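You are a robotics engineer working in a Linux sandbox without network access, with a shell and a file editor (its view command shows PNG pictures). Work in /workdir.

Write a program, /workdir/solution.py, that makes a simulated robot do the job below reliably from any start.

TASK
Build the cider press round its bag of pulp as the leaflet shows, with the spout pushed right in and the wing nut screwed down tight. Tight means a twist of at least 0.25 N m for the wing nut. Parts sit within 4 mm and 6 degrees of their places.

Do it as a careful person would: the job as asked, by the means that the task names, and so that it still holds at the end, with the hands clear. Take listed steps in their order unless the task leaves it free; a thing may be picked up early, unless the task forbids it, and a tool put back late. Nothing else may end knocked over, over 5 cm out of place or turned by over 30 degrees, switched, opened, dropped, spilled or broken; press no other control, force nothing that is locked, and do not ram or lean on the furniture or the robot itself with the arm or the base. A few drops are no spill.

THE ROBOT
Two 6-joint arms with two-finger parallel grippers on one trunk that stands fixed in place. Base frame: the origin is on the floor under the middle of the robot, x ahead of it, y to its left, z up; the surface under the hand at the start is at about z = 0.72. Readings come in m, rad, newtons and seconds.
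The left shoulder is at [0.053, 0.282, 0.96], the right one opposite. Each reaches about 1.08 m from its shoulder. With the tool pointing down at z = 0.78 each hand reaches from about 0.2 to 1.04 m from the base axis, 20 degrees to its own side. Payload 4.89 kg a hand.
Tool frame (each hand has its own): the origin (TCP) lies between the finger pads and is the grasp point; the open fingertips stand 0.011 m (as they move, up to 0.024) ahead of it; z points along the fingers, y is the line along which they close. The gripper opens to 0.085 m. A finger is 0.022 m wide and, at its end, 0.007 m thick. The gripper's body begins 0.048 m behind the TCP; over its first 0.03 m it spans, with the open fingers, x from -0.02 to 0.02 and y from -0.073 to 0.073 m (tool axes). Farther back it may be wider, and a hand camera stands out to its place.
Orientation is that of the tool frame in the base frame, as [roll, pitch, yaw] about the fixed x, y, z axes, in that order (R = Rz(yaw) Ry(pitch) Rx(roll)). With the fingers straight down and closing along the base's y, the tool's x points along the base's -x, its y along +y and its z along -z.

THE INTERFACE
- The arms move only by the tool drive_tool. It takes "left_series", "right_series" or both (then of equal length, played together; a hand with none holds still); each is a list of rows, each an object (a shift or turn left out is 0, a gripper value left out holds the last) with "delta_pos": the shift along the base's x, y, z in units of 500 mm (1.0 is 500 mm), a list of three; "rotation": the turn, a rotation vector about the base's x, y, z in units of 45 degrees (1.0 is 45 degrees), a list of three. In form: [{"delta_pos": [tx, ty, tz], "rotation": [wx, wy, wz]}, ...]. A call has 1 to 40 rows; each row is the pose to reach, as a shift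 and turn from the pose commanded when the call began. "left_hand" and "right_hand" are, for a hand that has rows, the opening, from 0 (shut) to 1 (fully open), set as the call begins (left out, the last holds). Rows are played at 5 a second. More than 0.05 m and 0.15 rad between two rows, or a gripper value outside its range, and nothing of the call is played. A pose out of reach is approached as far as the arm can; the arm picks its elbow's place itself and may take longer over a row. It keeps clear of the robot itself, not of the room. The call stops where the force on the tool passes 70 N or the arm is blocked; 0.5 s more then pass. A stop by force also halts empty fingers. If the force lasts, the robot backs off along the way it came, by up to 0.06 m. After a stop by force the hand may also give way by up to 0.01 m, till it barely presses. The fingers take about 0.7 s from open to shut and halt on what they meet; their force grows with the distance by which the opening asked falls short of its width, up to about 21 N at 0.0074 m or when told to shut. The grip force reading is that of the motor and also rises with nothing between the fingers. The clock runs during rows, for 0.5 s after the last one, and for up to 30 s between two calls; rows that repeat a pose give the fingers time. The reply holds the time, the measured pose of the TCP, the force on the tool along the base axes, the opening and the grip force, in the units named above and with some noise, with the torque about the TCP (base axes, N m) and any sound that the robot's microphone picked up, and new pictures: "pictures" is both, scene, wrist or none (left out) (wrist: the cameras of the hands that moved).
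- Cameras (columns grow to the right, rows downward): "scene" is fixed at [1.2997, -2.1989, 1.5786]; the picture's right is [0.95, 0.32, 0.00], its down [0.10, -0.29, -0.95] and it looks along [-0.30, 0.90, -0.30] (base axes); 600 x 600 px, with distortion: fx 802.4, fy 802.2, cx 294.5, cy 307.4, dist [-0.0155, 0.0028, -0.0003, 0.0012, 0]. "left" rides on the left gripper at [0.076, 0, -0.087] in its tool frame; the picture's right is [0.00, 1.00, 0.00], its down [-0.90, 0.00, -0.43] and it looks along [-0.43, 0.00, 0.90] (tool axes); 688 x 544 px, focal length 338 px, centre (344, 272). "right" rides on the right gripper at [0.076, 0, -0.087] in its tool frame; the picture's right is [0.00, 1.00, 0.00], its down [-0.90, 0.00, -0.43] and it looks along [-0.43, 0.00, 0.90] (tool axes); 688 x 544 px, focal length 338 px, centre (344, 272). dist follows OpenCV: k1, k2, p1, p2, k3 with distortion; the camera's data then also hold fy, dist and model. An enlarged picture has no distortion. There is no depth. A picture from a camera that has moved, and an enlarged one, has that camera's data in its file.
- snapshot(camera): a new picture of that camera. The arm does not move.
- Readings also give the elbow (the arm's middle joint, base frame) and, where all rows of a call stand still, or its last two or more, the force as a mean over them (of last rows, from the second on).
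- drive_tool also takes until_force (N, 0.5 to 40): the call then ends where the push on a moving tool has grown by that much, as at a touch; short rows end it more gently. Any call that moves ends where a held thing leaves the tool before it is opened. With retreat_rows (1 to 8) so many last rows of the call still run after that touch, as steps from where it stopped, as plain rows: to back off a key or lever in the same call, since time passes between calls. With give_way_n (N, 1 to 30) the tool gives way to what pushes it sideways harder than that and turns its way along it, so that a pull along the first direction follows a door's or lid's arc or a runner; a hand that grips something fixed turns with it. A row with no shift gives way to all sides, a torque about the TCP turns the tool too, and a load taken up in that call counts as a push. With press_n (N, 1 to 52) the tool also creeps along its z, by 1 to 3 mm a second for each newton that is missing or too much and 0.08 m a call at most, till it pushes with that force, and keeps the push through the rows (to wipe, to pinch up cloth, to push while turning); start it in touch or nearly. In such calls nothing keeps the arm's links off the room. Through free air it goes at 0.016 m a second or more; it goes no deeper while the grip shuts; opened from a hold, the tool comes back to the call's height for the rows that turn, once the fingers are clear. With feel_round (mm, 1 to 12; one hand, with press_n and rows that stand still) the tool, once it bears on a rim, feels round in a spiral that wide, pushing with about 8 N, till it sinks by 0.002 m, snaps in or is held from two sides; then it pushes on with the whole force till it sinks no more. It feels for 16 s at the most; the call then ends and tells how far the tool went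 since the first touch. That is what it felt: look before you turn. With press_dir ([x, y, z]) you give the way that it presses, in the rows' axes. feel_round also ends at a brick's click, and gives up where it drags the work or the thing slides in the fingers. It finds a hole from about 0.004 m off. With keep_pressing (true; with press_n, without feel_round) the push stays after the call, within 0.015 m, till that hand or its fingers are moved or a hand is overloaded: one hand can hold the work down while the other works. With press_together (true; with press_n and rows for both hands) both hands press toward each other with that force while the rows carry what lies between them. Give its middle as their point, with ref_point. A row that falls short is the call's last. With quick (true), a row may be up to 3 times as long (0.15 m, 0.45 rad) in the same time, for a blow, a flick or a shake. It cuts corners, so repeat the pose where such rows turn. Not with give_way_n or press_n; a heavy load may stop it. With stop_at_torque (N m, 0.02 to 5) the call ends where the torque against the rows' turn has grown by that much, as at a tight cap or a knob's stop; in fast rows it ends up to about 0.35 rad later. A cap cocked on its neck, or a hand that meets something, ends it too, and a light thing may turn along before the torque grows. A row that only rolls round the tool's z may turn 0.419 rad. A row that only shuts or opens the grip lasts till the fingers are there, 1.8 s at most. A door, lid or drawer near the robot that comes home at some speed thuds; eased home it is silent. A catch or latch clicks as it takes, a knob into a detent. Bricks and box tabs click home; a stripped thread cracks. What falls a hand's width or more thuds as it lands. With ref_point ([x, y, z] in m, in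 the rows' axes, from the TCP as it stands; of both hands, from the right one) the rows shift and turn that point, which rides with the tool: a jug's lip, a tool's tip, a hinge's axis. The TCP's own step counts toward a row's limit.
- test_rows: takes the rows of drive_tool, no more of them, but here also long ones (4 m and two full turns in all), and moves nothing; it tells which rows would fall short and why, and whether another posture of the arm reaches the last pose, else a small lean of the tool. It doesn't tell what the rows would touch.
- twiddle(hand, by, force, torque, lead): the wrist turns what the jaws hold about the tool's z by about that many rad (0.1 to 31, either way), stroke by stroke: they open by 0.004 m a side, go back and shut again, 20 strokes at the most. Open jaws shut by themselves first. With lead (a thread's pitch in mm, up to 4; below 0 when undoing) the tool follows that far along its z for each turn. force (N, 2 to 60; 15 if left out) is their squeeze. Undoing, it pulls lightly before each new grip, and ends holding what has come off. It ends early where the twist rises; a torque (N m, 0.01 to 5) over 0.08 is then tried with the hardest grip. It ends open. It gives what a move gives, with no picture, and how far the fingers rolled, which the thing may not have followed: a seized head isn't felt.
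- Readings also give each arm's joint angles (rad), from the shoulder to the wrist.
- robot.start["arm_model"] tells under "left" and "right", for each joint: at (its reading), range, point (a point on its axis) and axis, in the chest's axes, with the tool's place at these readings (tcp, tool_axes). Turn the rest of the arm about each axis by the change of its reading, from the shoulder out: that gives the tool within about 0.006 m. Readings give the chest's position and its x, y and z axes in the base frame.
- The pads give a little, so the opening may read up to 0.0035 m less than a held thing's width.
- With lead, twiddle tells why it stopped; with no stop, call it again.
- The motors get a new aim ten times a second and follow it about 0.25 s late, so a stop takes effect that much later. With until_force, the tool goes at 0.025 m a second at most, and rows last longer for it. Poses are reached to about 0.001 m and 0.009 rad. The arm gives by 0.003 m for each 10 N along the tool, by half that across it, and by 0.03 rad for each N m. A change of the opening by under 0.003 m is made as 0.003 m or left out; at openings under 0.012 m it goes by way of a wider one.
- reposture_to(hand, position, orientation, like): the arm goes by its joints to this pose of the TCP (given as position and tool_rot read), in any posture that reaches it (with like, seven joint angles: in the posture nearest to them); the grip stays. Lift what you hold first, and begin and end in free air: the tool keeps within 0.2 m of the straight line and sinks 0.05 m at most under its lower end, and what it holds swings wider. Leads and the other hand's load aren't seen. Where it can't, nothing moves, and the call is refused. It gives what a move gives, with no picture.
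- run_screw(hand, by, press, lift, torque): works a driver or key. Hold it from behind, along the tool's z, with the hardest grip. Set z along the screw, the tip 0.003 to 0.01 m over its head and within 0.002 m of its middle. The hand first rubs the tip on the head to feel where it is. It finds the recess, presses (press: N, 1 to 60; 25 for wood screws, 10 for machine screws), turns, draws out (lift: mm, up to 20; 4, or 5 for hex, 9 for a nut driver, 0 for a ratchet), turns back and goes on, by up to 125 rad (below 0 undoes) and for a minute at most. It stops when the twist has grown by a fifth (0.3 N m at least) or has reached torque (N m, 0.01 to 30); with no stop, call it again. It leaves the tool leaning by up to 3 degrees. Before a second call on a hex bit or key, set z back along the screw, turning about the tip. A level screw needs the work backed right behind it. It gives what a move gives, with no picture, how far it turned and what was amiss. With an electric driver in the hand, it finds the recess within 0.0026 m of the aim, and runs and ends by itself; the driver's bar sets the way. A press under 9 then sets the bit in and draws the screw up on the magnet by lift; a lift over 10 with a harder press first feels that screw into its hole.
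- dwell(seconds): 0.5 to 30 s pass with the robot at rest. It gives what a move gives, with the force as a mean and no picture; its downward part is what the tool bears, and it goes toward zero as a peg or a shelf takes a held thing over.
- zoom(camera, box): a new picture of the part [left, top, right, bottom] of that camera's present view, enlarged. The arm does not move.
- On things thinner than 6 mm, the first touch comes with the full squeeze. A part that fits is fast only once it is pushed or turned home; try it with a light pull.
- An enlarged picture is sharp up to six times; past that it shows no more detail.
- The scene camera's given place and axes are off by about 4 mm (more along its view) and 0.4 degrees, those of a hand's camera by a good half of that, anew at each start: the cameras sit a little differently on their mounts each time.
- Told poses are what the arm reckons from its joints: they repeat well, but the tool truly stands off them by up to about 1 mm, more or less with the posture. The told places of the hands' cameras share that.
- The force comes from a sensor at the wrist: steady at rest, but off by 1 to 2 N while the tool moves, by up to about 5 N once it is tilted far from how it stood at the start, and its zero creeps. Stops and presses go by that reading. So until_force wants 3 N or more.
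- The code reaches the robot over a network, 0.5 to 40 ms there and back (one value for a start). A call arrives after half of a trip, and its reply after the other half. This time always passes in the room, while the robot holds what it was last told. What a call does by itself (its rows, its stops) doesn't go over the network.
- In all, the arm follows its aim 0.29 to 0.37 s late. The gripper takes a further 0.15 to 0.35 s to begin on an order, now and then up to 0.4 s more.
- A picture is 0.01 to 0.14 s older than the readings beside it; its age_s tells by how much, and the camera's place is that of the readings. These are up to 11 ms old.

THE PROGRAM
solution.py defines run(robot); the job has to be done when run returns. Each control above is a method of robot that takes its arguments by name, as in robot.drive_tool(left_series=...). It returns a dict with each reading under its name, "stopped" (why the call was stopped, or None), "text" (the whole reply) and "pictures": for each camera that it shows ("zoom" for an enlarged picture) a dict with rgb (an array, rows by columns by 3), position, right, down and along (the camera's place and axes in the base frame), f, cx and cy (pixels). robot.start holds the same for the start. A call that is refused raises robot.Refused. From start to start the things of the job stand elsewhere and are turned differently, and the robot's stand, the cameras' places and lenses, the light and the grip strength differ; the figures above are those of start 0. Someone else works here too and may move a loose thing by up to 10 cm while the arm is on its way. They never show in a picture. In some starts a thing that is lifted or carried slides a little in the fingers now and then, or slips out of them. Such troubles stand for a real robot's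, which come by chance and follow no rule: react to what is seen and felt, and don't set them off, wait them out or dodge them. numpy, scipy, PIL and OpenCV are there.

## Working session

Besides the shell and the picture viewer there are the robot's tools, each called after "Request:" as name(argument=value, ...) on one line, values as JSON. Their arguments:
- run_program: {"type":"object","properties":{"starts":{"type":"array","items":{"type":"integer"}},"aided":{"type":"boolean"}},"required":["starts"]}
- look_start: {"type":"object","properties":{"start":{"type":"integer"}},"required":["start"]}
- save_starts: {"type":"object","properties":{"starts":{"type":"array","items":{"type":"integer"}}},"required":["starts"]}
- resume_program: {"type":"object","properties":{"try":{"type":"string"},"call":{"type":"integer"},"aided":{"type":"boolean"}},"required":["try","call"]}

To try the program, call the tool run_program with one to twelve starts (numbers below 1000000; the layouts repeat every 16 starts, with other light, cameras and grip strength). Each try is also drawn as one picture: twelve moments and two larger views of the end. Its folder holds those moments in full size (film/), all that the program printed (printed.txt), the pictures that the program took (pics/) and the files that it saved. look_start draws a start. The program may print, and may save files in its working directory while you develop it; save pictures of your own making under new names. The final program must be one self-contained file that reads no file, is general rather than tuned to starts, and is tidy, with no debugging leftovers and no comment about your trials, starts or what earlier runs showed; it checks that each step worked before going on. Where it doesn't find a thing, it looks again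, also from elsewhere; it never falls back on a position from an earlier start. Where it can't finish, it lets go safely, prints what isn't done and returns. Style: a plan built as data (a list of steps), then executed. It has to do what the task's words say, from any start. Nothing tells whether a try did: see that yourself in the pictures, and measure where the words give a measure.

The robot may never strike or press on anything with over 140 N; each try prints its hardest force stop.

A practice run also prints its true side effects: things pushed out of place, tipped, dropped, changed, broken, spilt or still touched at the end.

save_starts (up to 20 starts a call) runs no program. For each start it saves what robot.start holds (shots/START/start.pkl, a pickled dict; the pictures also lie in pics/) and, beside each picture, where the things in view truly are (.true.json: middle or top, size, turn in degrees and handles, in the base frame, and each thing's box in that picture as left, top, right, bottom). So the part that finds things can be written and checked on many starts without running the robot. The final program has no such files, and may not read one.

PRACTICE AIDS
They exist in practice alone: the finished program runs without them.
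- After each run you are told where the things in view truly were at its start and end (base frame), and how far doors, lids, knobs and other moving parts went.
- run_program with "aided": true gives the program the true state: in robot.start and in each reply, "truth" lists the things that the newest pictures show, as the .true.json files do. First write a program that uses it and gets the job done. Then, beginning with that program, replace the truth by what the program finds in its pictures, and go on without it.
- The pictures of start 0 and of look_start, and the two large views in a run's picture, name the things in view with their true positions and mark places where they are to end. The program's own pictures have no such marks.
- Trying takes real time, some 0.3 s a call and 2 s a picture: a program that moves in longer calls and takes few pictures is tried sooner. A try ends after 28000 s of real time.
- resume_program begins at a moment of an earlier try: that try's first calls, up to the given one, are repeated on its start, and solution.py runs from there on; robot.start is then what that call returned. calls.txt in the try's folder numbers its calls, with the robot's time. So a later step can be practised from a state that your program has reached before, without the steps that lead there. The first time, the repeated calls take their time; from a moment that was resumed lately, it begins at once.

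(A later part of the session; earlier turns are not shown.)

```bash
cd /workdir && cat src/20_shapes.py; cat dev/r2.py dev/resume.py dev/d1.py dev/d1a.py dev/devtop.py dev/build.py
```

```text
# ---------------------------------------------------------------------------------------------
# The parts
# ---------------------------------------------------------------------------------------------

NOMINAL_TABLE = 0.72
RIM_RADIUS, RIM_HEIGHT = 0.115, 0.070
SPINDLE_HEIGHT, BAG_HEIGHT = 0.241, 0.150
POCKET_COUNT, POCKET_RADIUS, POCKET_FLOOR = 14, 0.075, 0.050
SOCKET_MOUTH, SOCKET_DEPTH, SOCKET_WIDTH = 0.141, 0.0273, 0.035
STAVE_THICKNESS, STAVE_WIDTH, STAVE_LENGTH = 0.010, 0.027, 0.128
SPOUT_LENGTH, SPOUT_WIDTH, SPOUT_HEIGHT = 0.066, 0.024, 0.0138
SPOUT_FLOOR = 0.0514
HOOP_HEIGHT, TAB_RADIUS, TAB_TOP = 0.019, 0.0815, 0.043
RACK_HEIGHT, RACK_FLOOR = 0.0275, 0.006
RACK_SLOTS = ([(0.028, y) for y in (-0.087, -0.029, 0.029, 0.087)]
              + [(-0.028, y) for y in (-0.058, 0.0, 0.058)])

# Hue from, hue to (degrees), least and most saturation, with the table taken as grey.
GREEN = (115, 195, 0.08, 1.0)
RED = (-25, 10, 0.30, 1.0)
COPPER = (4, 52, 0.22, 1.0)
BROWN = (10, 35, 0.20, 1.0)
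WOOD = (20, 66, 0.10, 1.0)
OAK = (15, 66, 0.17, 1.0)
BRASS = (36, 100, 0.10, 1.0)
GREY = (-60, 300, 0.0, 0.22)
GLARING_COPPER = (4, 70, 0.1, 1.0)
STEEL = (-60, 300, 0.0, 0.35)

# An outline has a row for each point on an edge: its place, the direction onto the face that the
# edge bounds, the edge's own direction, and 1 where that face is the brighter side (0: either).
# Faces are points that have the part's colour, and points around a loose part do not.
# A solid shape has the edges of all its faces, of which a camera sees some.
Shape = namedtuple('Shape', 'outline faces colour around solid', defaults=[None, False])


def circle(radius, height, count, hole=False, start=0.0, end=2 * np.pi):
    angles = np.linspace(start, end, count, endpoint=False)
    out = np.c_[np.cos(angles), np.sin(angles), np.zeros(count)]
    inward = out if hole else -out
    return np.c_[out * radius + (0, 0, height), inward, np.cross(inward, (0, 0, 1)), np.full(count, float(hole))]


def line(start, end, count, bright=0, facing=(0, 0, 1)):
    """An edge with its face on the left, as seen from the side that the face looks to."""
    start, end = np.array(start, float), np.array(end, float)
    along = (end - start) / norm(end - start)
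    points = start + np.linspace(0.12, 0.88, count)[:, None] * (end - start)
    return np.c_[points, np.tile([*np.cross(facing, along), *along, bright], (count, 1))]


def rectangle(size_x, size_y, height, counts, hole=False, bright=0):
    corners = [(x * size_x / 2, y * size_y / 2, height) for x, y in ((-1, -1), (1, -1), (1, 1), (-1, 1))]
    sides = [(corners[k], corners[(k + 1) % 4]) for k in range(4)]
    return np.vstack([line(*(side[::-1] if hole else side), counts[k % 2], bright or hole)
                      for k, side in enumerate(sides)])


def placed(pose, outline):
    rotation = pose[:3, :3].T
    return np.c_[apply(pose, outline[:, :3]), outline[:, 3:6] @ rotation, outline[:, 6:9] @ rotation,
                 outline[:, 9]]


def with_opposite(outline):
    return np.vstack([outline, placed(turn(z=np.pi), outline)])


def with_mirrored(outline):
    return np.vstack([outline, outline * (1, -1, 1, 1, -1, 1, -1, 1, -1, 1)])


def dots(radius, height, count=8):
    return circle(radius, height, count)[:, :3]


def face(corners):
    """The outline of a flat face whose corners run anticlockwise as seen from outside."""
    ends = np.roll(corners, -1, 0)
    normal = np.cross(corners, ends).sum(0)
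    return np.vstack([line(start, end, 2 + int(norm(end - start) / 0.012), facing=normal / norm(normal))
                      for start, end in zip(corners, ends)])


def slab(profile, width):
    """The outlines of all faces of a body of that width, whose profile (x, z) runs anticlockwise."""
    front, back = (np.insert(profile, 1, y, axis=1) for y in (-width / 2, width / 2))
    sides = [face(np.array([front[k - 1], back[k - 1], back[k], front[k]])) for k in range(len(profile))]
    return np.vstack([face(front), face(back[::-1]), *sides])


def drum(radius, hole, low, high):
    """The outlines of the two ends and the outside of a ring."""
    count = 16 + int(radius / 0.003)
    rim = circle(radius, (high - low) / 2, count)
    outside = np.c_[rim[:, :3], np.tile((0, 0, -1), (count, 1)), -rim[:, 6:9], rim[:, 9]]
    half = np.vstack([rim, outside, circle(hole, (high - low) / 2, count // 2, hole=True)])
    return placed(shift(z=(low + high) / 2), np.vstack([half, placed(turn(x=np.pi), half)]))


def pocket(number):
    """Where a stave stands in the pan; pockets count anticlockwise from the socket."""
    return turn(z=(number + 0.5) * 2 * np.pi / POCKET_COUNT) @ shift(POCKET_RADIUS, 0, POCKET_FLOOR)


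def ring_shape(radius, hole, height, colour):
    return Shape(np.vstack([circle(radius, height, 48), circle(hole, height, 32, hole=True)]),
                 dots((radius + hole) / 2, height), colour, dots(radius + 0.014, height / 2, 12))


RIM = Shape(np.vstack([circle(0.1149, RIM_HEIGHT, 60, start=0.2, end=6.1), circle(0.1107, RIM_HEIGHT, 60, True)]),
            dots(0.105, RIM_HEIGHT - 0.008, 12), GREEN)
SOCKET = np.vstack([with_mirrored(line((0.116, -0.0175, RIM_HEIGHT), (0.14, -0.0175, RIM_HEIGHT), 10)),
                    line((0.14, -0.0175, RIM_HEIGHT), (0.14, 0.0175, RIM_HEIGHT), 10)])
POCKETS = np.vstack([placed(pocket(k), rectangle(0.013, 0.030, RIM_HEIGHT - POCKET_FLOOR, (3, 4), hole=True))
                     for k in range(POCKET_COUNT)])
PAN = Shape(np.vstack([RIM.outline, SOCKET, POCKETS]), grid([0.122, 0.134], [-0.011, 0.011], [RIM_HEIGHT]), GREEN)

STAVE_TOP = Shape(np.vstack([rectangle(0.007, 0.024, STAVE_LENGTH, (4, 10)),
                             rectangle(STAVE_THICKNESS, STAVE_WIDTH, STAVE_LENGTH - 0.0015, (4, 10))]),
                  grid([0.0], [-0.008, 0.0, 0.008], [STAVE_LENGTH]), WOOD)
STAVE_CORNERS = np.array([(0, -0.0135, 0.002), (0, -0.0135, STAVE_LENGTH - 0.002), (0, -0.0115, STAVE_LENGTH),
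                          (0, 0.012, STAVE_LENGTH)])
HELD_STAVE = Shape(np.vstack([
    line((-0.004, -0.0135, 0.002), (0.004, -0.0135, 0.002), 12, facing=(0, -1, 0)),
    line((0.004, -0.0135, STAVE_LENGTH - 0.002), (-0.004, -0.0135, STAVE_LENGTH - 0.002), 4, facing=(0, -1, 0)),
    line((-0.0035, -0.0115, STAVE_LENGTH), (0.0035, -0.0115, STAVE_LENGTH), 8),
    line((0.0035, 0.0117, STAVE_LENGTH), (-0.0035, 0.0117, STAVE_LENGTH), 10),
    line((0.005, -0.0125, 0.0), (0.005, -0.0125, 0.1), 6, facing=(0, -1, 0)),
    line((-0.005, -0.0125, 0.1), (-0.005, -0.0125, 0.0), 6, facing=(0, -1, 0))]),
    STAVE_TOP.faces, WOOD)
RACK = Shape(rectangle(0.096, 0.2293, RACK_HEIGHT, (14, 26)),
             grid([-0.041, 0.0, 0.041], [-0.107, -0.04, 0.04, 0.107], [RACK_HEIGHT]), WOOD,
             np.vstack([grid([-0.062, 0.062], [-0.1, 0.1], [0.02]), grid([-0.04, 0.0, 0.04], [-0.128, 0.128], [0.02])]))

SPOUT = Shape(np.vstack([
    with_mirrored(line((-0.017, -0.012, SPOUT_HEIGHT), (0.031, -0.012, SPOUT_HEIGHT), 16)),
    with_mirrored(line((0.031, -0.0095, SPOUT_HEIGHT), (-0.017, -0.0095, SPOUT_HEIGHT), 12)),
    with_mirrored(line((-0.017, -0.0095, SPOUT_HEIGHT), (-0.017, -0.012, SPOUT_HEIGHT), 3, bright=1)),
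    with_mirrored(line((-0.033, -0.012, 0.004), (-0.017, -0.012, SPOUT_HEIGHT), 5)),
    line((-0.033, 0.0095, 0.0027), (-0.033, -0.0095, 0.0027), 8),
    line((0.033, -0.0085, 0.0025), (0.033, 0.0085, 0.0025), 8)]),
    grid([-0.028, -0.01, 0.01, 0.028], [-0.006, 0.006], [0.007]), COPPER,
    np.vstack([grid([-0.025, 0.0, 0.025], [-0.022, 0.022], [0.007]), grid([-0.043, 0.043], [-0.008, 0.008], [0.005])]))
SPOUT_END = Shape(SPOUT.outline[SPOUT.outline[:, 0] < -0.005], SPOUT.faces[SPOUT.faces[:, 0] < 0], GLARING_COPPER)

BAND = Shape(np.vstack([circle(0.0859, HOOP_HEIGHT, 80), circle(0.0722, HOOP_HEIGHT, 80, hole=True)]),
             dots(0.079, HOOP_HEIGHT, 12), GREY)
TABS = Shape(with_opposite(placed(shift(TAB_RADIUS), np.vstack([
    rectangle(0.0033, 0.026, TAB_TOP - 0.0005, (2, 8)),
    with_mirrored(line((0, 0.013, HOOP_HEIGHT), (0, 0.013, TAB_TOP), 10, facing=(1, 0, 0)))]))),
    BAND.faces, GREY)
HOOP = Shape(np.vstack([BAND.outline, TABS.outline]), BAND.faces, GREY)

PLATE_HEIGHT, BLOCK_HEIGHT, WASHER_HEIGHT, NUT_HEIGHT = 0.034, 0.026, 0.014, 0.024
PLATE = Shape(np.vstack([circle(0.0667, 0.014, 72), ring_shape(0.0231, 0.0087, PLATE_HEIGHT, WOOD).outline]),
              dots(0.055, 0.014), WOOD, dots(0.08, 0.006, 12))
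BLOCK = ring_shape(0.027, 0.0102, BLOCK_HEIGHT, BROWN)
WASHER = ring_shape(0.021, 0.0099, WASHER_HEIGHT, BRASS)
HUB = ring_shape(0.018, 0.0083, NUT_HEIGHT, RED)
WINGS = Shape(with_opposite(with_mirrored(np.vstack([line((0.018, -0.0035, 0.025), (0.030, -0.0035, 0.0355), 5),
                                                     line((0.030, -0.0035, 0.0355), (0.043, -0.0035, 0.034), 5)]))),
              grid([-0.04, -0.032, -0.024, 0.024, 0.032, 0.04], [0.0], [0.03]), RED)
NUT = Shape(np.vstack([HUB.outline, WINGS.outline]), WINGS.faces, RED)

SOLID_STAVE = Shape(slab([(-0.0047, 0), (0.0047, 0), (0.0047, STAVE_LENGTH), (-0.0047, STAVE_LENGTH)], 0.0264),
                    grid([0], [0], np.linspace(0.008, 0.12, 6)), OAK, solid=True)
SOLID_SPOUT = Shape(np.vstack([
    with_mirrored(face(np.array([(-0.033, -0.012, 0), (0.033, -0.012, 0), (0.033, -0.012, SPOUT_HEIGHT),
                                 (-0.017, -0.012, SPOUT_HEIGHT), (-0.033, -0.012, 0.004)]))),
    placed(turn(x=np.pi), rectangle(SPOUT_LENGTH, SPOUT_WIDTH, 0.0, (7, 4))), SPOUT.outline[::2]]),
    SPOUT.faces, GLARING_COPPER, solid=True)
SOLID_HOOP = Shape(np.vstack([drum(0.0859, 0.0722, 0, HOOP_HEIGHT), with_opposite(slab(
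    [(0.08, HOOP_HEIGHT), (0.083, HOOP_HEIGHT), (0.083, TAB_TOP), (0.08, TAB_TOP)], 0.026)[::2])]),
    dots(0.08, 0.014), STEEL, solid=True)
SOLID_PLATE = Shape(np.vstack([drum(0.0667, 0.0087, 0, 0.014), drum(0.0231, 0.0087, 0.014, PLATE_HEIGHT)]),
                    dots(0.05, 0.007), WOOD, solid=True)
SOLID_BLOCK = Shape(drum(0.027, 0.0102, 0, BLOCK_HEIGHT), dots(0.019, BLOCK_HEIGHT / 2), BROWN, solid=True)
SOLID_WASHER = Shape(drum(0.021, 0.0099, 0, WASHER_HEIGHT), dots(0.016, WASHER_HEIGHT / 2), BRASS, solid=True)
SOLID_NUT = Shape(np.vstack([drum(0.018, 0.0083, 0, NUT_HEIGHT), with_opposite(slab(
    [(0.018, 0.008), (0.043, 0.02), (0.043, 0.034), (0.03, 0.0355), (0.018, 0.025)], 0.007))]),
    np.vstack([dots(0.013, NUT_HEIGHT / 2, 4), grid([-0.037, -0.026, 0.026, 0.037], [0], [0.026])]), RED, solid=True)

# The leaflet leans back; its frame has its origin in the middle of its foot.
LEAFLET_PAGE = turn(y=1.02) @ shift(-0.151)
LEAFLET = Shape(placed(LEAFLET_PAGE, rectangle(0.3, 0.431, 0.0, (30, 40), bright=1)),
                apply(LEAFLET_PAGE, grid([-0.145, 0.145], span(0.2, 0.05), [0.0])), GREY)


RESUME = None
def save_state(job, index):
    def th(t): return None if t is None else (t.kind.name, t.pose)
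    d = dict(index=index, call=CALLS[0], table=job.table, ground=job.ground, things=[th(t) for t in job.things], built=[th(t) for t in job.built],
             hands=[{k: (th(v) if k == 'load' else v) for k, v in h.__dict__.items() if k not in ('robot', 'reading')} for h in job.hands],
             rest={k: v for k, v in job.__dict__.items() if k not in ('robot', 'hands', 'things', 'built', 'table', 'ground', 'fallen')})
    pickle.dump(d, open('states.pkl', 'ab'))
    print(index, CALLS[0], PLAN[index].aim if index < len(PLAN) else 'end', file=open('steps.txt', 'a'))
def load_state(robot, run, index):
    f = open(f'/workdir/runs/{run}/states.pkl', 'rb')
    while True:
        d = pickle.load(f)
        if d['index'] == index: break
    s = int(run.split('start')[1]); now = robot.start
    robot.__dict__['start'] = pickle.load(open(f'/workdir/dev/starts/{s}.pkl', 'rb'))
    job = Job(robot); kinds = {k.name: k for k in globals().values() if isinstance(k, Kind)}
    def th(t): return None if t is None else Thing(kinds[t[0]], t[1])
    job.table, job.ground, job.things, job.built = d['table'], d['ground'], [th(t) for t in d['things']], [th(t) for t in d['built']]
    job.__dict__.update(d['rest']); job.old = 'last_seen' not in d['rest']
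    for h, v in zip(job.hands, d['hands']):
        h.__dict__.update(v); h.load = th(v['load']); h.reading = now
    CALLS[0] = d['call']
    return job
def begin(robot):
    robot = Counted(robot)
    if RESUME:
        job = load_state(robot, *RESUME)
        return job, RESUME[1] + (job.old and RESUME[1] > 5)
    os.makedirs('/workdir/dev/starts', exist_ok=True)
    pickle.dump(dict(robot.start), open('/workdir/dev/starts/%s.pkl' % os.getcwd().split('start')[-1], 'wb'))
    return Job(robot), 0
def run(robot):
    import traceback
    job, first = begin(robot)
    try:
        for index, step in list(enumerate(PLAN))[first:]:
            save_state(job, index); log('==', step.aim)
            if not succeeds(job, step):
                log('FAILED', step.aim); print('FAILED', step.aim)
                succeeds(job, Step('let go safely', Job.withdraw))
                return
        log('ALL DONE'); print('ALL DONE')
    except Exception:
        log('CRASH', traceback.format_exc()); print('CRASH')
# usage: resume.py RUN STEPINDEX [extra dev files]  -> builds solution.py, prints the call to resume from
import sys,glob,subprocess,os
R=sorted(glob.glob(f'/workdir/runs/{sys.argv[1]}*'),key=len)[0]; k=int(sys.argv[2])
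subprocess.run(['python','/workdir/dev/build.py','dev','/workdir/dev/r2.py']+sys.argv[3:])
s=open('/workdir/solution.py').read().replace('RESUME = None',f'RESUME = ({os.path.basename(R)!r}, {k})'); open('/workdir/solution.py','w').write(s)
print(os.path.basename(R),[l for l in open(R+'/steps.txt') if l.startswith(f'{k} ')][0])
def run(robot):
    job, first = begin(robot)
    rng = np.random.default_rng(SEED)
    for n, (kind, where) in enumerate(DROPS):
        try:
            hand = job.fetch(kind, anywhere, (lambda: job.known(A_STAVE)[int(rng.integers(len(job.known(A_STAVE))))]) if kind is A_STAVE else None)
            origin = hand.aim[:3, 3].copy()
            goal = (job.pan.pose @ pocket(int(rng.integers(14))))[:3, 3] if kind is A_STAVE else job.pan.pose[:3, 3]
            p = origin + where * (goal - origin)
            T = hand.raised(pose_of(hand.aim[:3, :3], (p[0], p[1], 0)), job.table + 0.281 + max(0.03, hand.load.pose[2, 3]))
            job.travel(hand, T)
            at = (hand.tool @ hand.load.pose)[:3, 3]; hand.load = None
            d = (goal - origin)[:2] / norm((goal - origin)[:2]) * 0.03
            hand.play(hand.way(hand.aim, hand.raised(shift(*d) @ hand.aim, 0), 0.01), 0.085)
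            hand.aim = hand.tool
            hand = job.nearest_hand(at); pics = []
            for a in (-2.3, -0.8, 0.8, 2.3):
                v = job.viewpoint(hand, (at[0], at[1], job.table + 0.05), 0.3, a, 0.3 * np.cos(a), 0.3 * np.sin(a))
                if v is None or job.route(hand, v, 0.085) is None: continue
                job.travel(hand, v, FULL_OPENING)
                r = hand.robot.snapshot(camera=hand.side); pics.append(r['pictures'][hand.side])
            pickle.dump(dict(kind=kind.name, at=at, pics=pics, tint=hand.tint, corr=hand.correction, table=job.table, truth=r.get('truth'),
                             things=[(t.kind.name, t.pose) for t in job.things], built=[(t.kind.name, t.pose) for t in job.built]), open(f'drop{n}.pkl', 'wb'))
            log('dropped', kind.name, at, len(pics))
        except Exception as e:
            import traceback; log('CRASH', traceback.format_exc())
            for h in job.hands: h.load = None
SEED = 1
DROPS = [(THE_WASHER, 0.4), (THE_NUT, 0.3), (THE_BLOCK, 0.7), (A_STAVE, 1.0), (A_STAVE, 0.0), (A_STAVE, 0.75), (THE_PLATE, 0.5), (A_STAVE, 0.45), (THE_HOOP, 0.5)]
import pickle, os, time, traceback
CANDS = []
LOG = open('log.txt', 'a')
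CALLS = [0]
def log(*a):
    print(f'[{CALLS[0]}]', *[np.round(x, 4).tolist() if isinstance(x, (np.ndarray, float, np.floating)) else x for x in a], file=LOG, flush=True)
def six(p, o=np.eye(4)):
    return np.round(difference(inv(o) @ p, np.eye(4)) * 1000, 1)
def trace(hand, options):
    r = hand.reading
    extra = [l for l in r['text'].split('\n') if not l.startswith(('left_', 'right_', 'chest', 'time_s', 'left joints', 'right joints', 'stopped in'))]
    print(f'[{CALLS[0]}]', 't', r['time_s'], hand.side, r[hand.side + '_position'], r[hand.side + '_tool_rot'], 'w', hand.width, 'F', hand.force.tolist(), 'M', hand.moment.tolist(), options, r['stopped'], extra, file=open('trace.txt', 'a'))
def mark(picture, shape, pose, tag):
    im = np.clip(picture.image, 0, 255).astype(np.uint8)
    for u in picture.project(apply(pose, shape.outline[:, :3])):
        if abs(u).max() < 2000: cv2.circle(im, (int(u[0] * 16), int(u[1] * 16)), 14, (255, 0, 255), -1, cv2.LINE_AA, 4)
    pickle.dump(dict(call=picture.call, tag=tag, camera=picture.camera, tint=picture.tint, pose=pose), open('marks.pkl', 'ab'))
    cv2.imwrite(f'm{CALLS[0]:03d}_{tag.replace(" ", "_")}.jpg', im[:, :, ::-1])
def dump(job, kind, place, views, pose):
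    if views is None: return
    log('cands', ' '.join('%.2f/%.2f' % c[:2] for c in CANDS)); CANDS.clear()
    pickle.dump(dict(kind=kind.name, at=place, pose=pose, views=[(p.call, p.camera, p.tint) for p in views.pictures], table=job.table,
        things=[(t.kind.name, t.pose) for t in job.things], built=[(t.kind.name, t.pose) for t in job.built]), open(f'views{CALLS[0]}.pkl', 'wb'))
    if place is None:
        ims = []
        for p in views.pictures:
            im = np.clip(p.image, 0, 255).astype(np.uint8)
            for u in p.project(apply(pose, kind.solid.outline[p.facing(kind.solid, pose), :3])):
                if abs(u).max() < 2000: cv2.circle(im, (int(u[0] * 16), int(u[1] * 16)), 30, (255, 0, 255), -1, cv2.LINE_AA, 4)
            ims.append(cv2.resize(im, (344, 272), interpolation=cv2.INTER_AREA))
        cv2.imwrite(f'm{CALLS[0]:03d}_fallen.jpg', np.vstack([np.hstack((ims + ims)[k:k + 2]) for k in (0, 2)])[:, :, ::-1])
class Counted:
    def __init__(s, robot): s.__dict__['r'] = robot; s.__dict__['start'] = robot.start; s.__dict__['Refused'] = robot.Refused
    def __getattr__(s, n):
        f = getattr(s.r, n)
        def g(**k):
            CALLS[0] += 1
            r = f(**k)
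            if r.get('truth'): s.__dict__['truth'] = r['truth']
            return r
        return g


import sys,glob,re
parts=[open(f).read() for f in sorted(glob.glob('/workdir/src/*.py'))]
mode=sys.argv[1] if len(sys.argv)>1 else 'dev'
if mode=='final':
    text=''.join(l for l in ''.join(parts).splitlines(True) if not l.rstrip().endswith('#DEV'))
else:
    text=parts[0]+open('/workdir/dev/devtop.py').read()+''.join(parts[1:])
    for f in sys.argv[2:]: text+='\n\n'+open(f).read()
open('/workdir/solution.py','w').write(text)
compile(text,'solution.py','exec'); print(len(text.splitlines()),'lines')
```

```bash
cd /workdir && cat dev/offjob.py dev/sum.py dev/fz.sh; cat dev/fuzz.py; ls runs
```

```text
import pickle,glob,time,os,json,sys,types
import numpy as np
CALLS=[0]; CANDS=[]
_src=sorted(glob.glob('/workdir/src/*.py'))
exec(''.join(open(f).read() for f in _src))
exec(open('/workdir/dev/r2.py').read().split('def begin')[0])
np.set_printoptions(suppress=True,precision=3,linewidth=200)
def six(p, o=np.eye(4)): return np.round(difference(inv(o) @ p, np.eye(4)) * 1000, 1)
def log(*a): print(*[np.round(x, 3).tolist() if isinstance(x, (np.ndarray, float, np.floating)) else x for x in a])
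def job_at(run,index):
    r=types.SimpleNamespace(start=pickle.load(open('/workdir/dev/starts/%s.pkl'%run.split('start')[1],'rb')))
    return load_state(r,run,index)
def P(p,r): return pose_of(Rotation.from_euler('xyz',r).as_matrix(),p)
import sys,glob,re
for a in sys.argv[1:]:
  for R in sorted(glob.glob(f'/workdir/runs/{a}*')):
    step=''; print('##',R.split('/')[-1])
    L=open(R+'/log.txt').read().split('\n')
    for i,l in enumerate(L):
        if '] ==' in l: step=l.split('== ')[1]
        if re.search('SETBACK|FAILED|ALL DONE|CRASH|NOTE',l): print('  ',l[:170],'|',step)
        if 'CRASH' in l: print('\n'.join(x[:150] for x in L[-7:]))
#!/bin/bash
# usage: fz.sh SEEDS [KIND]
export OMP_NUM_THREADS=1
(python /workdir/dev/fuzz.py "range(0,16,2)" "$1" $2 > /tmp/f0.txt 2>&1 &  python /workdir/dev/fuzz.py "range(1,16,2)" "$1" $2 > /tmp/f1.txt 2>&1; wait); cat /tmp/f0.txt /tmp/f1.txt | grep -v "ok gap 0.0[6-9].*\[\] \|ok gap 0.1.*\[\] " | cut -c1-200;  cat /tmp/f0.txt /tmp/f1.txt | wc -l
# kinematic dry run of the plan on the layouts, with random moves of one thing
import sys; sys.path.insert(0,'/workdir/dev')
import offjob as J
from offjob import *
POS=pickle.load(open('/workdir/dev/pos.pkl','rb'))
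NOTES=[]; LEAF=pickle.load(open('/workdir/dev/leaf.pkl','rb'))
J.log=lambda *a: NOTES.append(a) if str(a[0]).startswith(('NOTE','SETBACK')) else None
J.mark=J.trace=lambda *a:None
class FP:
    def support(s,*a): return 1.0
    def best(s,shape,poses,slack): return poses[len(poses)//2]
    def fit(s,shape,guess,*a,**k): return guess
J.settled=lambda p,k,g,d,find_turn=False:g
J.in_fingers=lambda p,k,t,g:(t@g,1.0)
def play(self,poses,width=None,**o):
    job=self.job; oth=job.other(self); r=dict(self.reading)
    B=oth.body(oth.aim)
    for p in poses[::3]+poses[-1:]:
        if self.solve(p) is None: NOTES.append(('UNREACH',self.side,p[:3,3].round(3).tolist())); break
        job.gap=min(job.gap,job.apart(self.body(p),B))
    self.aim=poses[-1]; r[self.side+'_position']=self.aim[:3,3]; r[self.side+'_tool_rot']=Rotation.from_matrix(self.aim[:3,:3]).as_euler('xyz')
    if width is not None: r[self.side+'_width']=max(width,0.0)
    if self.load is not None: r[self.side+'_width']=self.load.kind.width
    r['stopped']=None; self.reading=r
Hand.play=play; Hand.look=lambda s,p=None:FP(); Hand.holds=lambda s:True
def lower(self,hand,seat,mouth,force=5): hand.move(seat@inv(hand.load.pose)); return 0.0
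Handler.lower=lower
def push(self,hand,force):
    self.pan.pose=self.pan.pose@shift(-0.005); hand.move(self.pan.pose@SPOUT_SEAT@inv(hand.load.pose)); self.let_go(hand)
Job.spout_in_socket=lambda s,h:SPOUT_SEAT
Job.push_spout=push
def stroke(self,hand):
    hand.move(shift(z=-0.006)@hand.aim@hand.load.pose@turn(z=-(hand.roll(hand.aim)+np.pi/2))@inv(hand.load.pose)); return (hand.aim@hand.load.pose)[2,3]-self.table<0.226
Job.stroke=stroke
_b=Job.brace_pan
def brace(s,p,g):
    c=s.backstop(p,s.spout_tools(inv(p.load.pose))); a=wrapped(np.arctan2(*(inv(s.pan.pose)@c.pose@shift(z=fingertip(0)))[1::-1,3])-np.pi)
    if abs(a)>0.1 or c.rating<0.5: NOTES.append(('brace',round(float(a),1),round(float(c.rating),2)))
    return _b(s,p,g)
Job.brace_pan=brace
Bench.survey=lambda s,*k:None; Bench.count_staves=lambda s:None
_p=Handler.pass_on
def pass_on(s,t,su): NOTES.append(('relay',t.kind.name)); return _p(s,t,su)
Handler.pass_on=pass_on
def layout(l,rng):
    st=pickle.load(open(f'/workdir/shots/{l}/start.pkl','rb')); l%=16
    job=Job(types.SimpleNamespace(start=st,Refused=KeyError)); job.gap=9
    for h in job.hands: h.job=job
    T={}
    for f in glob.glob(f'/workdir/shots/{l}/pics/*.true.json'):
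        d=json.load(open(f)); d=d if isinstance(d,list) else d.get('things',d)
        for t in d: T[(t['name'],tuple(t['centre']))]=t
    Z=lambda p,a:shift(p[0],p[1],0.72)@turn(z=a)
    st=[t for t in T.values() if 'stave' in t['name']]
    for t in T.values():
        a=np.radians(t['yaw'])
        if 'pan' in t['name']: job.things.append(Thing(THE_PAN,Z(t['centre'],a-np.pi/2)@shift(-0.0128)))
        if 'hoop' in t['name']: job.things.append(Thing(THE_HOOP,Z(t['centre'],a)))
        if 'stave' in t['name']: job.things.append(Thing(A_STAVE,Z(t['centre'],a)@shift(z=0.006)))
    S=job.known(A_STAVE); my=np.mean([s.pose[1,3] for s in S])
    for g in ([s for s in S if s.pose[1,3]<my],[s for s in S if s.pose[1,3]>my]):
        p=Z(np.mean([s.pose[:3,3] for s in g],0),heading(g[0].pose)); x=np.array([(inv(p)@s.pose)[0,3] for s in g])
        job.things.append(Thing(A_RACK,p@shift((x.min()+x.max())/2)))
    for n,k in (('plate',THE_PLATE),('block',THE_BLOCK),('washer',THE_WASHER),('nut',THE_NUT),('spout',THE_SPOUT)):
        p=POS[(n,l)]; a=heading(p)
        if n=='nut': a=rng.uniform(0,6.28)
        if n=='spout': a+=np.pi*rng.integers(2)
        if (n,l)==('washer',6): p=shift(0.76,-0.25)
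        job.things.append(Thing(k,Z(p[:3,3],a)))
    p=LEAF[l]; job.things.append(Thing(THE_LEAFLET,Z(p[:3,3]-(0,0.02,0),0.0) if l not in (2,10) else Z((0.415,-0.447),0)))
    job.ground=cv2.convexHull(np.float32([t.pose[:2,3] for t in job.things]))
    return job
def disturb(job,rng,kind):
    t=job.known(kind)[0]; old=t.pose
    for _ in range(200):
        a=rng.uniform(0,6.28); d=rng.uniform(0.05,0.1); t.pose=shift(d*np.cos(a),d*np.sin(a))@old
        b=moved_balls(t.pose,kind.columns)
        if job.gaps(b[:,:3]*(1,1,0),b[:,3:],[t]).min()>0.002 and t.pose[0,3]+kind.radius<POS_EDGE(job): return (t.pose-old)[:2,3].round(3).tolist()
    t.pose=old
POS_EDGE=lambda job:job.ground[:,0,0].max()+0.07
def dry(l,seed=0,kind=None,only=None):
    rng=np.random.default_rng(seed*100+l); job=layout(l,rng); NOTES.clear(); t=time.time()
    mv=kind and disturb(job,rng,kind); res='ok'
    for s in PLAN[5:only]:
        try: s.action(job,*s.arguments)
        except Setback as e: res=f'FAIL {s.aim}: {e}'; break
    print(l,seed,kind and kind.name,mv,res,'gap %.3f'%job.gap,[[x.tolist() if hasattr(x,'tolist') else x for x in n] for n in NOTES],'%.0fs'%(time.time()-t),flush=True)
    return job
if __name__=='__main__':
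    for l in eval(sys.argv[1]):
        for seed in eval(sys.argv[2]): dry(l,seed,*eval('['+sys.argv[3]+']') if len(sys.argv)>3 else ())
002_start0
003_start0
004_start3
005_start0
006_start0
007_start0
009_start0
010_start0
011_start0
012_start0
013_start0
014_start0
015_start0
016_start1
016_start15
016_start2
016_start3
017_start15
017_start17
017_start5
017_start8
018_start15
018_start3
018_start6
018_start7
019_start20
019_start21
019_start22
019_start25
019_start26
019_start27
019_start28
019_start31
020_start20
021_start20
```

```bash
cd /workdir && python dev/build.py dev dev/r2.py
```

```text
2143 lines
```

Request:
run_program(starts=[21,22,28,31,29,30,24])

```text
start 21: the program ran to its end; ended at 1190 s after 533 calls; force stops 0; side effects: none; picture: runs/022_start21/film.png
truly, at the start (base frame, m): press pan middle [0.495, -0.193, 0.84], turned -87.0 degrees; oak stave middle [0.547, -0.581, 0.79], turned 176.0 degrees; oak stave middle [0.552, -0.523, 0.79], turned 176.0 degrees; oak stave middle [0.556, -0.465, 0.79], turned 176.0 degrees; oak stave middle [0.561, -0.407, 0.79], turned 176.0 degrees; oak stave middle [0.494, -0.547, 0.79], turned 176.0 degrees; oak stave middle [0.498, -0.489, 0.79], turned 176.0 degrees; oak stave middle [0.503, -0.432, 0.79], turned 176.0 degrees; oak stave middle [0.531, 0.075, 0.79], turned -174.0 degrees; oak stave middle [0.525, 0.132, 0.79], turned -174.0 degrees; oak stave middle [0.519, 0.19, 0.79], turned -174.0 degrees; oak stave middle [0.514, 0.248, 0.79], turned -174.0 degrees; oak stave middle [0.473, 0.098, 0.79], turned -174.0 degrees; oak stave middle [0.467, 0.156, 0.79], turned -174.0 degrees; oak stave middle [0.461, 0.213, 0.79], turned -174.0 degrees; basket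 hoop middle [0.723, -0.549, 0.741], turned -134.0 degrees
truly, at the end (base frame, m): press pan middle [0.498, -0.193, 0.84], turned -87.0 degrees; oak stave middle [0.546, -0.259, 0.834], turned 119.0 degrees; oak stave middle [0.515, -0.267, 0.834], turned 93.0 degrees; oak stave middle [0.482, -0.262, 0.834], turned 67.0 degrees; oak stave middle [0.572, -0.236, 0.834], turned 145.0 degrees; oak stave middle [0.439, -0.213, 0.834], turned 16.0 degrees; oak stave middle [0.454, -0.243, 0.834], turned -138.0 degrees; oak stave middle [0.437, -0.18, 0.834], turned -10.0 degrees; oak stave middle [0.585, -0.205, 0.834], turned -10.0 degrees; oak stave middle [0.567, -0.143, 0.834], turned 41.0 degrees; oak stave middle [0.474, -0.127, 0.834], turned -61.0 degrees; oak stave middle [0.449, -0.149, 0.834], turned -35.0 degrees; oak stave middle [0.583, -0.172, 0.834], turned -164.0 degrees; oak stave middle [0.539, -0.124, 0.834], turned 67.0 degrees; oak stave middle [0.507, -0.118, 0.834], turned 93.0 degrees; basket hoop middle [0.512, -0.193, 0.903], turned -87.0 degrees
ALL DONE

start 22: the program ran to its end; ended at 1120 s after 509 calls; force stops 0; side effects: none; picture: runs/022_start22/film.png
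truly, at the start (base frame, m): press pan middle [0.565, -0.146, 0.84], turned 90.0 degrees; oak stave middle [0.557, -0.486, 0.79], turned -177.0 degrees; oak stave middle [0.553, -0.428, 0.79], turned -177.0 degrees; oak stave middle [0.55, -0.37, 0.79], turned -177.0 degrees; oak stave middle [0.547, -0.312, 0.79], turned -177.0 degrees; oak stave middle [0.499, -0.46, 0.79], turned -177.0 degrees; oak stave middle [0.496, -0.402, 0.79], turned -177.0 degrees; oak stave middle [0.493, -0.344, 0.79], turned -177.0 degrees; oak stave middle [0.526, 0.052, 0.79], turned -159.0 degrees; oak stave middle [0.505, 0.106, 0.79], turned -159.0 degrees; oak stave middle [0.484, 0.16, 0.79], turned -159.0 degrees; oak stave middle [0.463, 0.214, 0.79], turned -159.0 degrees; oak stave middle [0.464, 0.058, 0.79], turned -159.0 degrees; oak stave middle [0.443, 0.112, 0.79], turned -159.0 degrees; oak stave middle [0.422, 0.167, 0.79], turned -159.0 degrees; basket hoop middle [0.714, -0.527, 0.741], turned 23.0 degrees
truly, at the end (base frame, m): press pan middle [0.558, -0.146, 0.84], turned 89.0 degrees; oak stave middle [0.472, -0.129, 0.834], turned -13.0 degrees; oak stave middle [0.472, -0.162, 0.834], turned 12.0 degrees; oak stave middle [0.486, -0.192, 0.834], turned -142.0 degrees; oak stave middle [0.512, -0.213, 0.834], turned -116.0 degrees; oak stave middle [0.545, -0.221, 0.834], turned -91.0 degrees; oak stave middle [0.577, -0.214, 0.834], turned -64.0 degrees; oak stave middle [0.603, -0.193, 0.834], turned -39.0 degrees; oak stave middle [0.604, -0.1, 0.834], turned -142.0 degrees; oak stave middle [0.618, -0.13, 0.834], turned 12.0 degrees; oak stave middle [0.513, -0.078, 0.834], turned -65.0 degrees; oak stave middle [0.487, -0.099, 0.834], turned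 141.0 degrees; oak stave middle [0.546, -0.071, 0.834], turned 89.0 degrees; oak stave middle [0.579, -0.079, 0.834], turned 64.0 degrees; oak stave middle [0.618, -0.163, 0.834], turned 167.0 degrees; basket hoop middle [0.545, -0.147, 0.903], turned 89.0 degrees
ALL DONE

start 28: the program ran to its end; ended at 1194 s after 552 calls; force stops 0; side effects: none; picture: runs/022_start28/film.png
truly, at the start (base frame, m): press pan middle [0.69, -0.114, 0.84], turned 78.0 degrees; oak stave middle [0.63, -0.535, 0.79], turned 179.0 degrees; oak stave middle [0.631, -0.477, 0.79], turned 179.0 degrees; oak stave middle [0.631, -0.419, 0.79], turned 179.0 degrees; oak stave middle [0.632, -0.361, 0.79], turned 179.0 degrees; oak stave middle [0.574, -0.505, 0.79], turned 179.0 degrees; oak stave middle [0.575, -0.447, 0.79], turned 179.0 degrees; oak stave middle [0.576, -0.389, 0.79], turned 179.0 degrees; oak stave middle [0.582, 0.113, 0.79], turned -171.0 degrees; oak stave middle [0.573, 0.171, 0.79], turned -171.0 degrees; oak stave middle [0.563, 0.228, 0.79], turned -171.0 degrees; oak stave middle [0.554, 0.285, 0.79], turned -171.0 degrees; oak stave middle [0.522, 0.133, 0.79], turned -171.0 degrees; oak stave middle [0.513, 0.19, 0.79], turned -171.0 degrees; oak stave middle [0.503, 0.247, 0.79], turned -171.0 degrees; basket hoop middle [0.769, -0.507, 0.741], turned -93.0 degrees
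truly, at the end (base frame, m): press pan middle [0.682, -0.114, 0.84], turned 78.0 degrees; oak stave middle [0.595, -0.112, 0.834], turned -180.0 degrees; oak stave middle [0.603, -0.145, 0.834], turned 26.0 degrees; oak stave middle [0.653, -0.038, 0.834], turned -77.0 degrees; oak stave middle [0.686, -0.038, 0.834], turned -102.0 degrees; oak stave middle [0.624, -0.17, 0.834], turned -128.0 degrees; oak stave middle [0.654, -0.184, 0.834], turned -102.0 degrees; oak stave middle [0.687, -0.184, 0.834], turned -77.0 degrees; oak stave middle [0.745, -0.111, 0.834], turned 1.0 degrees; oak stave middle [0.716, -0.053, 0.834], turned 52.0 degrees; oak stave middle [0.603, -0.079, 0.834], turned 155.0 degrees; oak stave middle [0.623, -0.053, 0.834], turned -51.0 degrees; oak stave middle [0.717, -0.17, 0.834], turned -51.0 degrees; oak stave middle [0.738, -0.143, 0.834], turned -25.0 degrees; oak stave middle [0.737, -0.078, 0.834], turned -154.0 degrees; basket hoop middle [0.671, -0.112, 0.903], turned -102.0 degrees
Setback while trying to slip the plate on the spindle: the plate does not go into its place.
ALL DONE

start 31: the program ran to its end; ended at 1274 s after 578 calls; force stops 0; side effects: none; picture: runs/022_start31/film.png
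truly, at the start (base frame, m): press pan middle [0.684, -0.173, 0.84], turned 2.0 degrees; oak stave middle [0.742, -0.529, 0.79], turned 179.0 degrees; oak stave middle [0.743, -0.471, 0.79], turned 179.0 degrees; oak stave middle [0.744, -0.413, 0.79], turned 179.0 degrees; oak stave middle [0.745, -0.355, 0.79], turned 179.0 degrees; oak stave middle [0.687, -0.499, 0.79], turned 179.0 degrees; oak stave middle [0.688, -0.441, 0.79], turned 179.0 degrees; oak stave middle [0.689, -0.383, 0.79], turned 179.0 degrees; oak stave middle [0.607, 0.055, 0.79], turned -176.0 degrees; oak stave middle [0.603, 0.113, 0.79], turned -176.0 degrees; oak stave middle [0.599, 0.171, 0.79], turned -176.0 degrees; oak stave middle [0.594, 0.228, 0.79], turned -176.0 degrees; oak stave middle [0.549, 0.08, 0.79], turned -176.0 degrees; oak stave middle [0.545, 0.137, 0.79], turned -176.0 degrees; oak stave middle [0.541, 0.195, 0.79], turned -176.0 degrees; basket hoop middle [0.89, -0.596, 0.741], turned 19.0 degrees
truly, at the end (base frame, m): press pan middle [0.677, -0.169, 0.84], turned -3.0 degrees; oak stave middle [0.721, -0.217, 0.834], turned 126.0 degrees; oak stave middle [0.657, -0.229, 0.834], turned 75.0 degrees; oak stave middle [0.611, -0.121, 0.834], turned 152.0 degrees; oak stave middle [0.691, -0.23, 0.834], turned 100.0 degrees; oak stave middle [0.602, -0.152, 0.834], turned 177.0 degrees; oak stave middle [0.608, -0.186, 0.834], turned -157.0 degrees; oak stave middle [0.628, -0.213, 0.834], turned 49.0 degrees; oak stave middle [0.697, -0.084, 0.834], turned -105.0 degrees; oak stave middle [0.752, -0.16, 0.834], turned 177.0 degrees; oak stave middle [0.727, -0.1, 0.834], turned -131.0 degrees; oak stave middle [0.633, -0.095, 0.834], turned -54.0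 degrees; oak stave middle [0.664, -0.082, 0.834], turned -80.0 degrees; oak stave middle [0.743, -0.192, 0.834], turned -28.0 degrees; oak stave middle [0.746, -0.127, 0.834], turned -157.0 degrees; basket hoop middle [0.677, -0.157, 0.903], turned -3.0 degrees
Setback while trying to stand stave 3 in its pocket: the stave slipped from the right hand.
Setback while trying to stand stave 5 in its pocket: the stave slipped from the right hand.
ALL DONE

start 29: the program ran to its end; ended at 1177 s after 539 calls; force stops 1, the hardest at 70 N; side effects: none; picture: runs/022_start29/film.png
truly, at the start (base frame, m): press pan middle [0.688, -0.185, 0.84], turned 104.0 degrees; oak stave middle [0.624, -0.593, 0.79], turned 180.0 degrees; oak stave middle [0.624, -0.535, 0.79], turned 180.0 degrees; oak stave middle [0.625, -0.477, 0.79], turned 180.0 degrees; oak stave middle [0.625, -0.419, 0.79], turned 180.0 degrees; oak stave middle [0.568, -0.563, 0.79], turned 180.0 degrees; oak stave middle [0.568, -0.505, 0.79], turned 180.0 degrees; oak stave middle [0.569, -0.447, 0.79], turned 180.0 degrees; oak stave middle [0.569, 0.034, 0.79], turned 165.0 degrees; oak stave middle [0.584, 0.09, 0.79], turned 165.0 degrees; oak stave middle [0.599, 0.145, 0.79], turned 165.0 degrees; oak stave middle [0.614, 0.201, 0.79], turned 165.0 degrees; oak stave middle [0.522, 0.076, 0.79], turned 165.0 degrees; oak stave middle [0.537, 0.132, 0.79], turned 165.0 degrees; oak stave middle [0.553, 0.188, 0.79], turned 165.0 degrees; basket hoop middle [0.803, -0.55, 0.741], turned -160.0 degrees
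truly, at the end (base frame, m): press pan middle [0.723, -0.231, 0.84], turned 103.0 degrees; oak stave middle [0.695, -0.161, 0.834], turned -77.0 degrees; oak stave middle [0.665, -0.175, 0.834], turned 129.0 degrees; oak stave middle [0.644, -0.201, 0.834], turned -26.0 degrees; oak stave middle [0.636, -0.234, 0.834], turned 180.0 degrees; oak stave middle [0.644, -0.266, 0.834], turned -154.0 degrees; oak stave middle [0.664, -0.293, 0.834], turned 51.0 degrees; oak stave middle [0.695, -0.307, 0.834], turned 77.0 degrees; oak stave middle [0.728, -0.161, 0.834], turned 77.0 degrees; oak stave middle [0.758, -0.292, 0.834], turned 128.0 degrees; oak stave middle [0.758, -0.175, 0.834], turned 51.0 degrees; oak stave middle [0.786, -0.233, 0.834], turned 0.0 degrees; oak stave middle [0.728, -0.307, 0.834], turned 103.0 degrees; oak stave middle [0.779, -0.266, 0.834], turned 154.0 degrees; oak stave middle [0.779, -0.202, 0.834], turned 26.0 degrees; basket hoop middle [0.712, -0.234, 0.903], turned -77.0 degrees
Setback while trying to calibrate the right camera: the pan is not where it was.
Setback while trying to find the parts: only 13 staves were found.
Setback while trying to find the parts: the left hand did not get where it was sent (stopped in row 13 (left hand): the force on the tool passed its limit at 70 N (the readings are from after the stop); the commanded pose is now the measured one).
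ALL DONE

start 30: the program ran to its end; ended at 1155 s after 531 calls; force stops 0; side effects: none; picture: runs/022_start30/film.png
truly, at the start (base frame, m): press pan middle [0.453, -0.09, 0.84], turned -94.0 degrees; oak stave middle [0.597, -0.503, 0.79], turned -164.0 degrees; oak stave middle [0.581, -0.448, 0.79], turned -164.0 degrees; oak stave middle [0.564, -0.392, 0.79], turned -164.0 degrees; oak stave middle [0.548, -0.336, 0.79], turned -164.0 degrees; oak stave middle [0.535, -0.491, 0.79], turned -164.0 degrees; oak stave middle [0.519, -0.436, 0.79], turned -164.0 degrees; oak stave middle [0.502, -0.38, 0.79], turned -164.0 degrees; oak stave middle [0.604, 0.133, 0.79], turned -160.0 degrees; oak stave middle [0.584, 0.188, 0.79], turned -160.0 degrees; oak stave middle [0.564, 0.242, 0.79], turned -160.0 degrees; oak stave middle [0.544, 0.296, 0.79], turned -160.0 degrees; oak stave middle [0.542, 0.141, 0.79], turned -160.0 degrees; oak stave middle [0.522, 0.196, 0.79], turned -160.0 degrees; oak stave middle [0.502, 0.25, 0.79], turned -160.0 degrees; basket hoop middle [0.738, -0.5, 0.741], turned -2.0 degrees
truly, at the end (base frame, m): press pan middle [0.459, -0.09, 0.84], turned -94.0 degrees; oak stave middle [0.526, -0.142, 0.834], turned -43.0 degrees; oak stave middle [0.499, -0.161, 0.834], turned -68.0 degrees; oak stave middle [0.466, -0.166, 0.834], turned -94.0 degrees; oak stave middle [0.543, -0.113, 0.834], turned 163.0 degrees; oak stave middle [0.434, -0.156, 0.834], turned 60.0 degrees; oak stave middle [0.545, -0.08, 0.834], turned 9.0 degrees; oak stave middle [0.533, -0.048, 0.834], turned 34.0 degrees; oak stave middle [0.397, -0.103, 0.834], turned -171.0 degrees; oak stave middle [0.409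, -0.134, 0.834], turned -146.0 degrees; oak stave middle [0.509, -0.026, 0.834], turned -120.0 degrees; oak stave middle [0.477, -0.016, 0.834], turned -94.0 degrees; oak stave middle [0.443, -0.021, 0.834], turned 111.0 degrees; oak stave middle [0.416, -0.04, 0.834], turned 137.0 degrees; oak stave middle [0.399, -0.069, 0.834], turned -17.0 degrees; basket hoop middle [0.472, -0.091, 0.903], turned -94.0 degrees
ALL DONE

start 24: the program ran to its end; ended at 371 s after 233 calls; force stops 0; side effects: none; picture: runs/022_start24/film.png
truly, at the start (base frame, m): press pan middle [0.533, -0.129, 0.84], turned 102.0 degrees; oak stave middle [0.519, -0.501, 0.79], turned 163.0 degrees; oak stave middle [0.536, -0.445, 0.79], turned 163.0 degrees; oak stave middle [0.553, -0.39, 0.79], turned 163.0 degrees; oak stave middle [0.57, -0.334, 0.79], turned 163.0 degrees; oak stave middle [0.474, -0.456, 0.79], turned 163.0 degrees; oak stave middle [0.491, -0.401, 0.79], turned 163.0 degrees; oak stave middle [0.508, -0.345, 0.79], turned 163.0 degrees; oak stave middle [0.556, 0.092, 0.79], turned -151.0 degrees; oak stave middle [0.528, 0.143, 0.79], turned -151.0 degrees; oak stave middle [0.5, 0.194, 0.79], turned -151.0 degrees; oak stave middle [0.472, 0.245, 0.79], turned -151.0 degrees; oak stave middle [0.492, 0.091, 0.79], turned -151.0 degrees; oak stave middle [0.465, 0.142, 0.79], turned -151.0 degrees; oak stave middle [0.437, 0.192, 0.79], turned -151.0 degrees; basket hoop middle [0.715, -0.464, 0.741], turned 3.0 degrees
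truly, at the end (base frame, m): press pan middle [0.533, -0.129, 0.84], turned 102.0 degrees; oak stave middle [0.519, -0.501, 0.79], turned 163.0 degrees; oak stave middle [0.536, -0.445, 0.79], turned 163.0 degrees; oak stave middle [0.553, -0.39, 0.79], turned 163.0 degrees; oak stave middle [0.57, -0.334, 0.79], turned 163.0 degrees; oak stave middle [0.474, -0.456, 0.79], turned 163.0 degrees; oak stave middle [0.491, -0.401, 0.79], turned 163.0 degrees; oak stave middle [0.508, -0.345, 0.79], turned 163.0 degrees; oak stave middle [0.556, 0.092, 0.79], turned -151.0 degrees; oak stave middle [0.528, 0.143, 0.79], turned -151.0 degrees; oak stave middle [0.5, 0.194, 0.79], turned -151.0 degrees; oak stave middle [0.472, 0.245, 0.79], turned -151.0 degrees; oak stave middle [0.492, 0.091, 0.79], turned -151.0 degrees; oak stave middle [0.465, 0.142, 0.79], turned -151.0 degrees; oak stave middle [0.437, 0.192, 0.79], turned -151.0 degrees; basket hoop middle [0.715, -0.464, 0.741], turned 3.0 degrees
Setback while trying to find the parts: the rack could not be found.
Setback while trying to find the parts: the rack could not be found.
Setback while trying to find the parts: the rack could not be found.
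Setback while trying to find the parts: only 11 staves were found.
Setback while trying to find the parts: the rack could not be found.
FAILED find the parts
```

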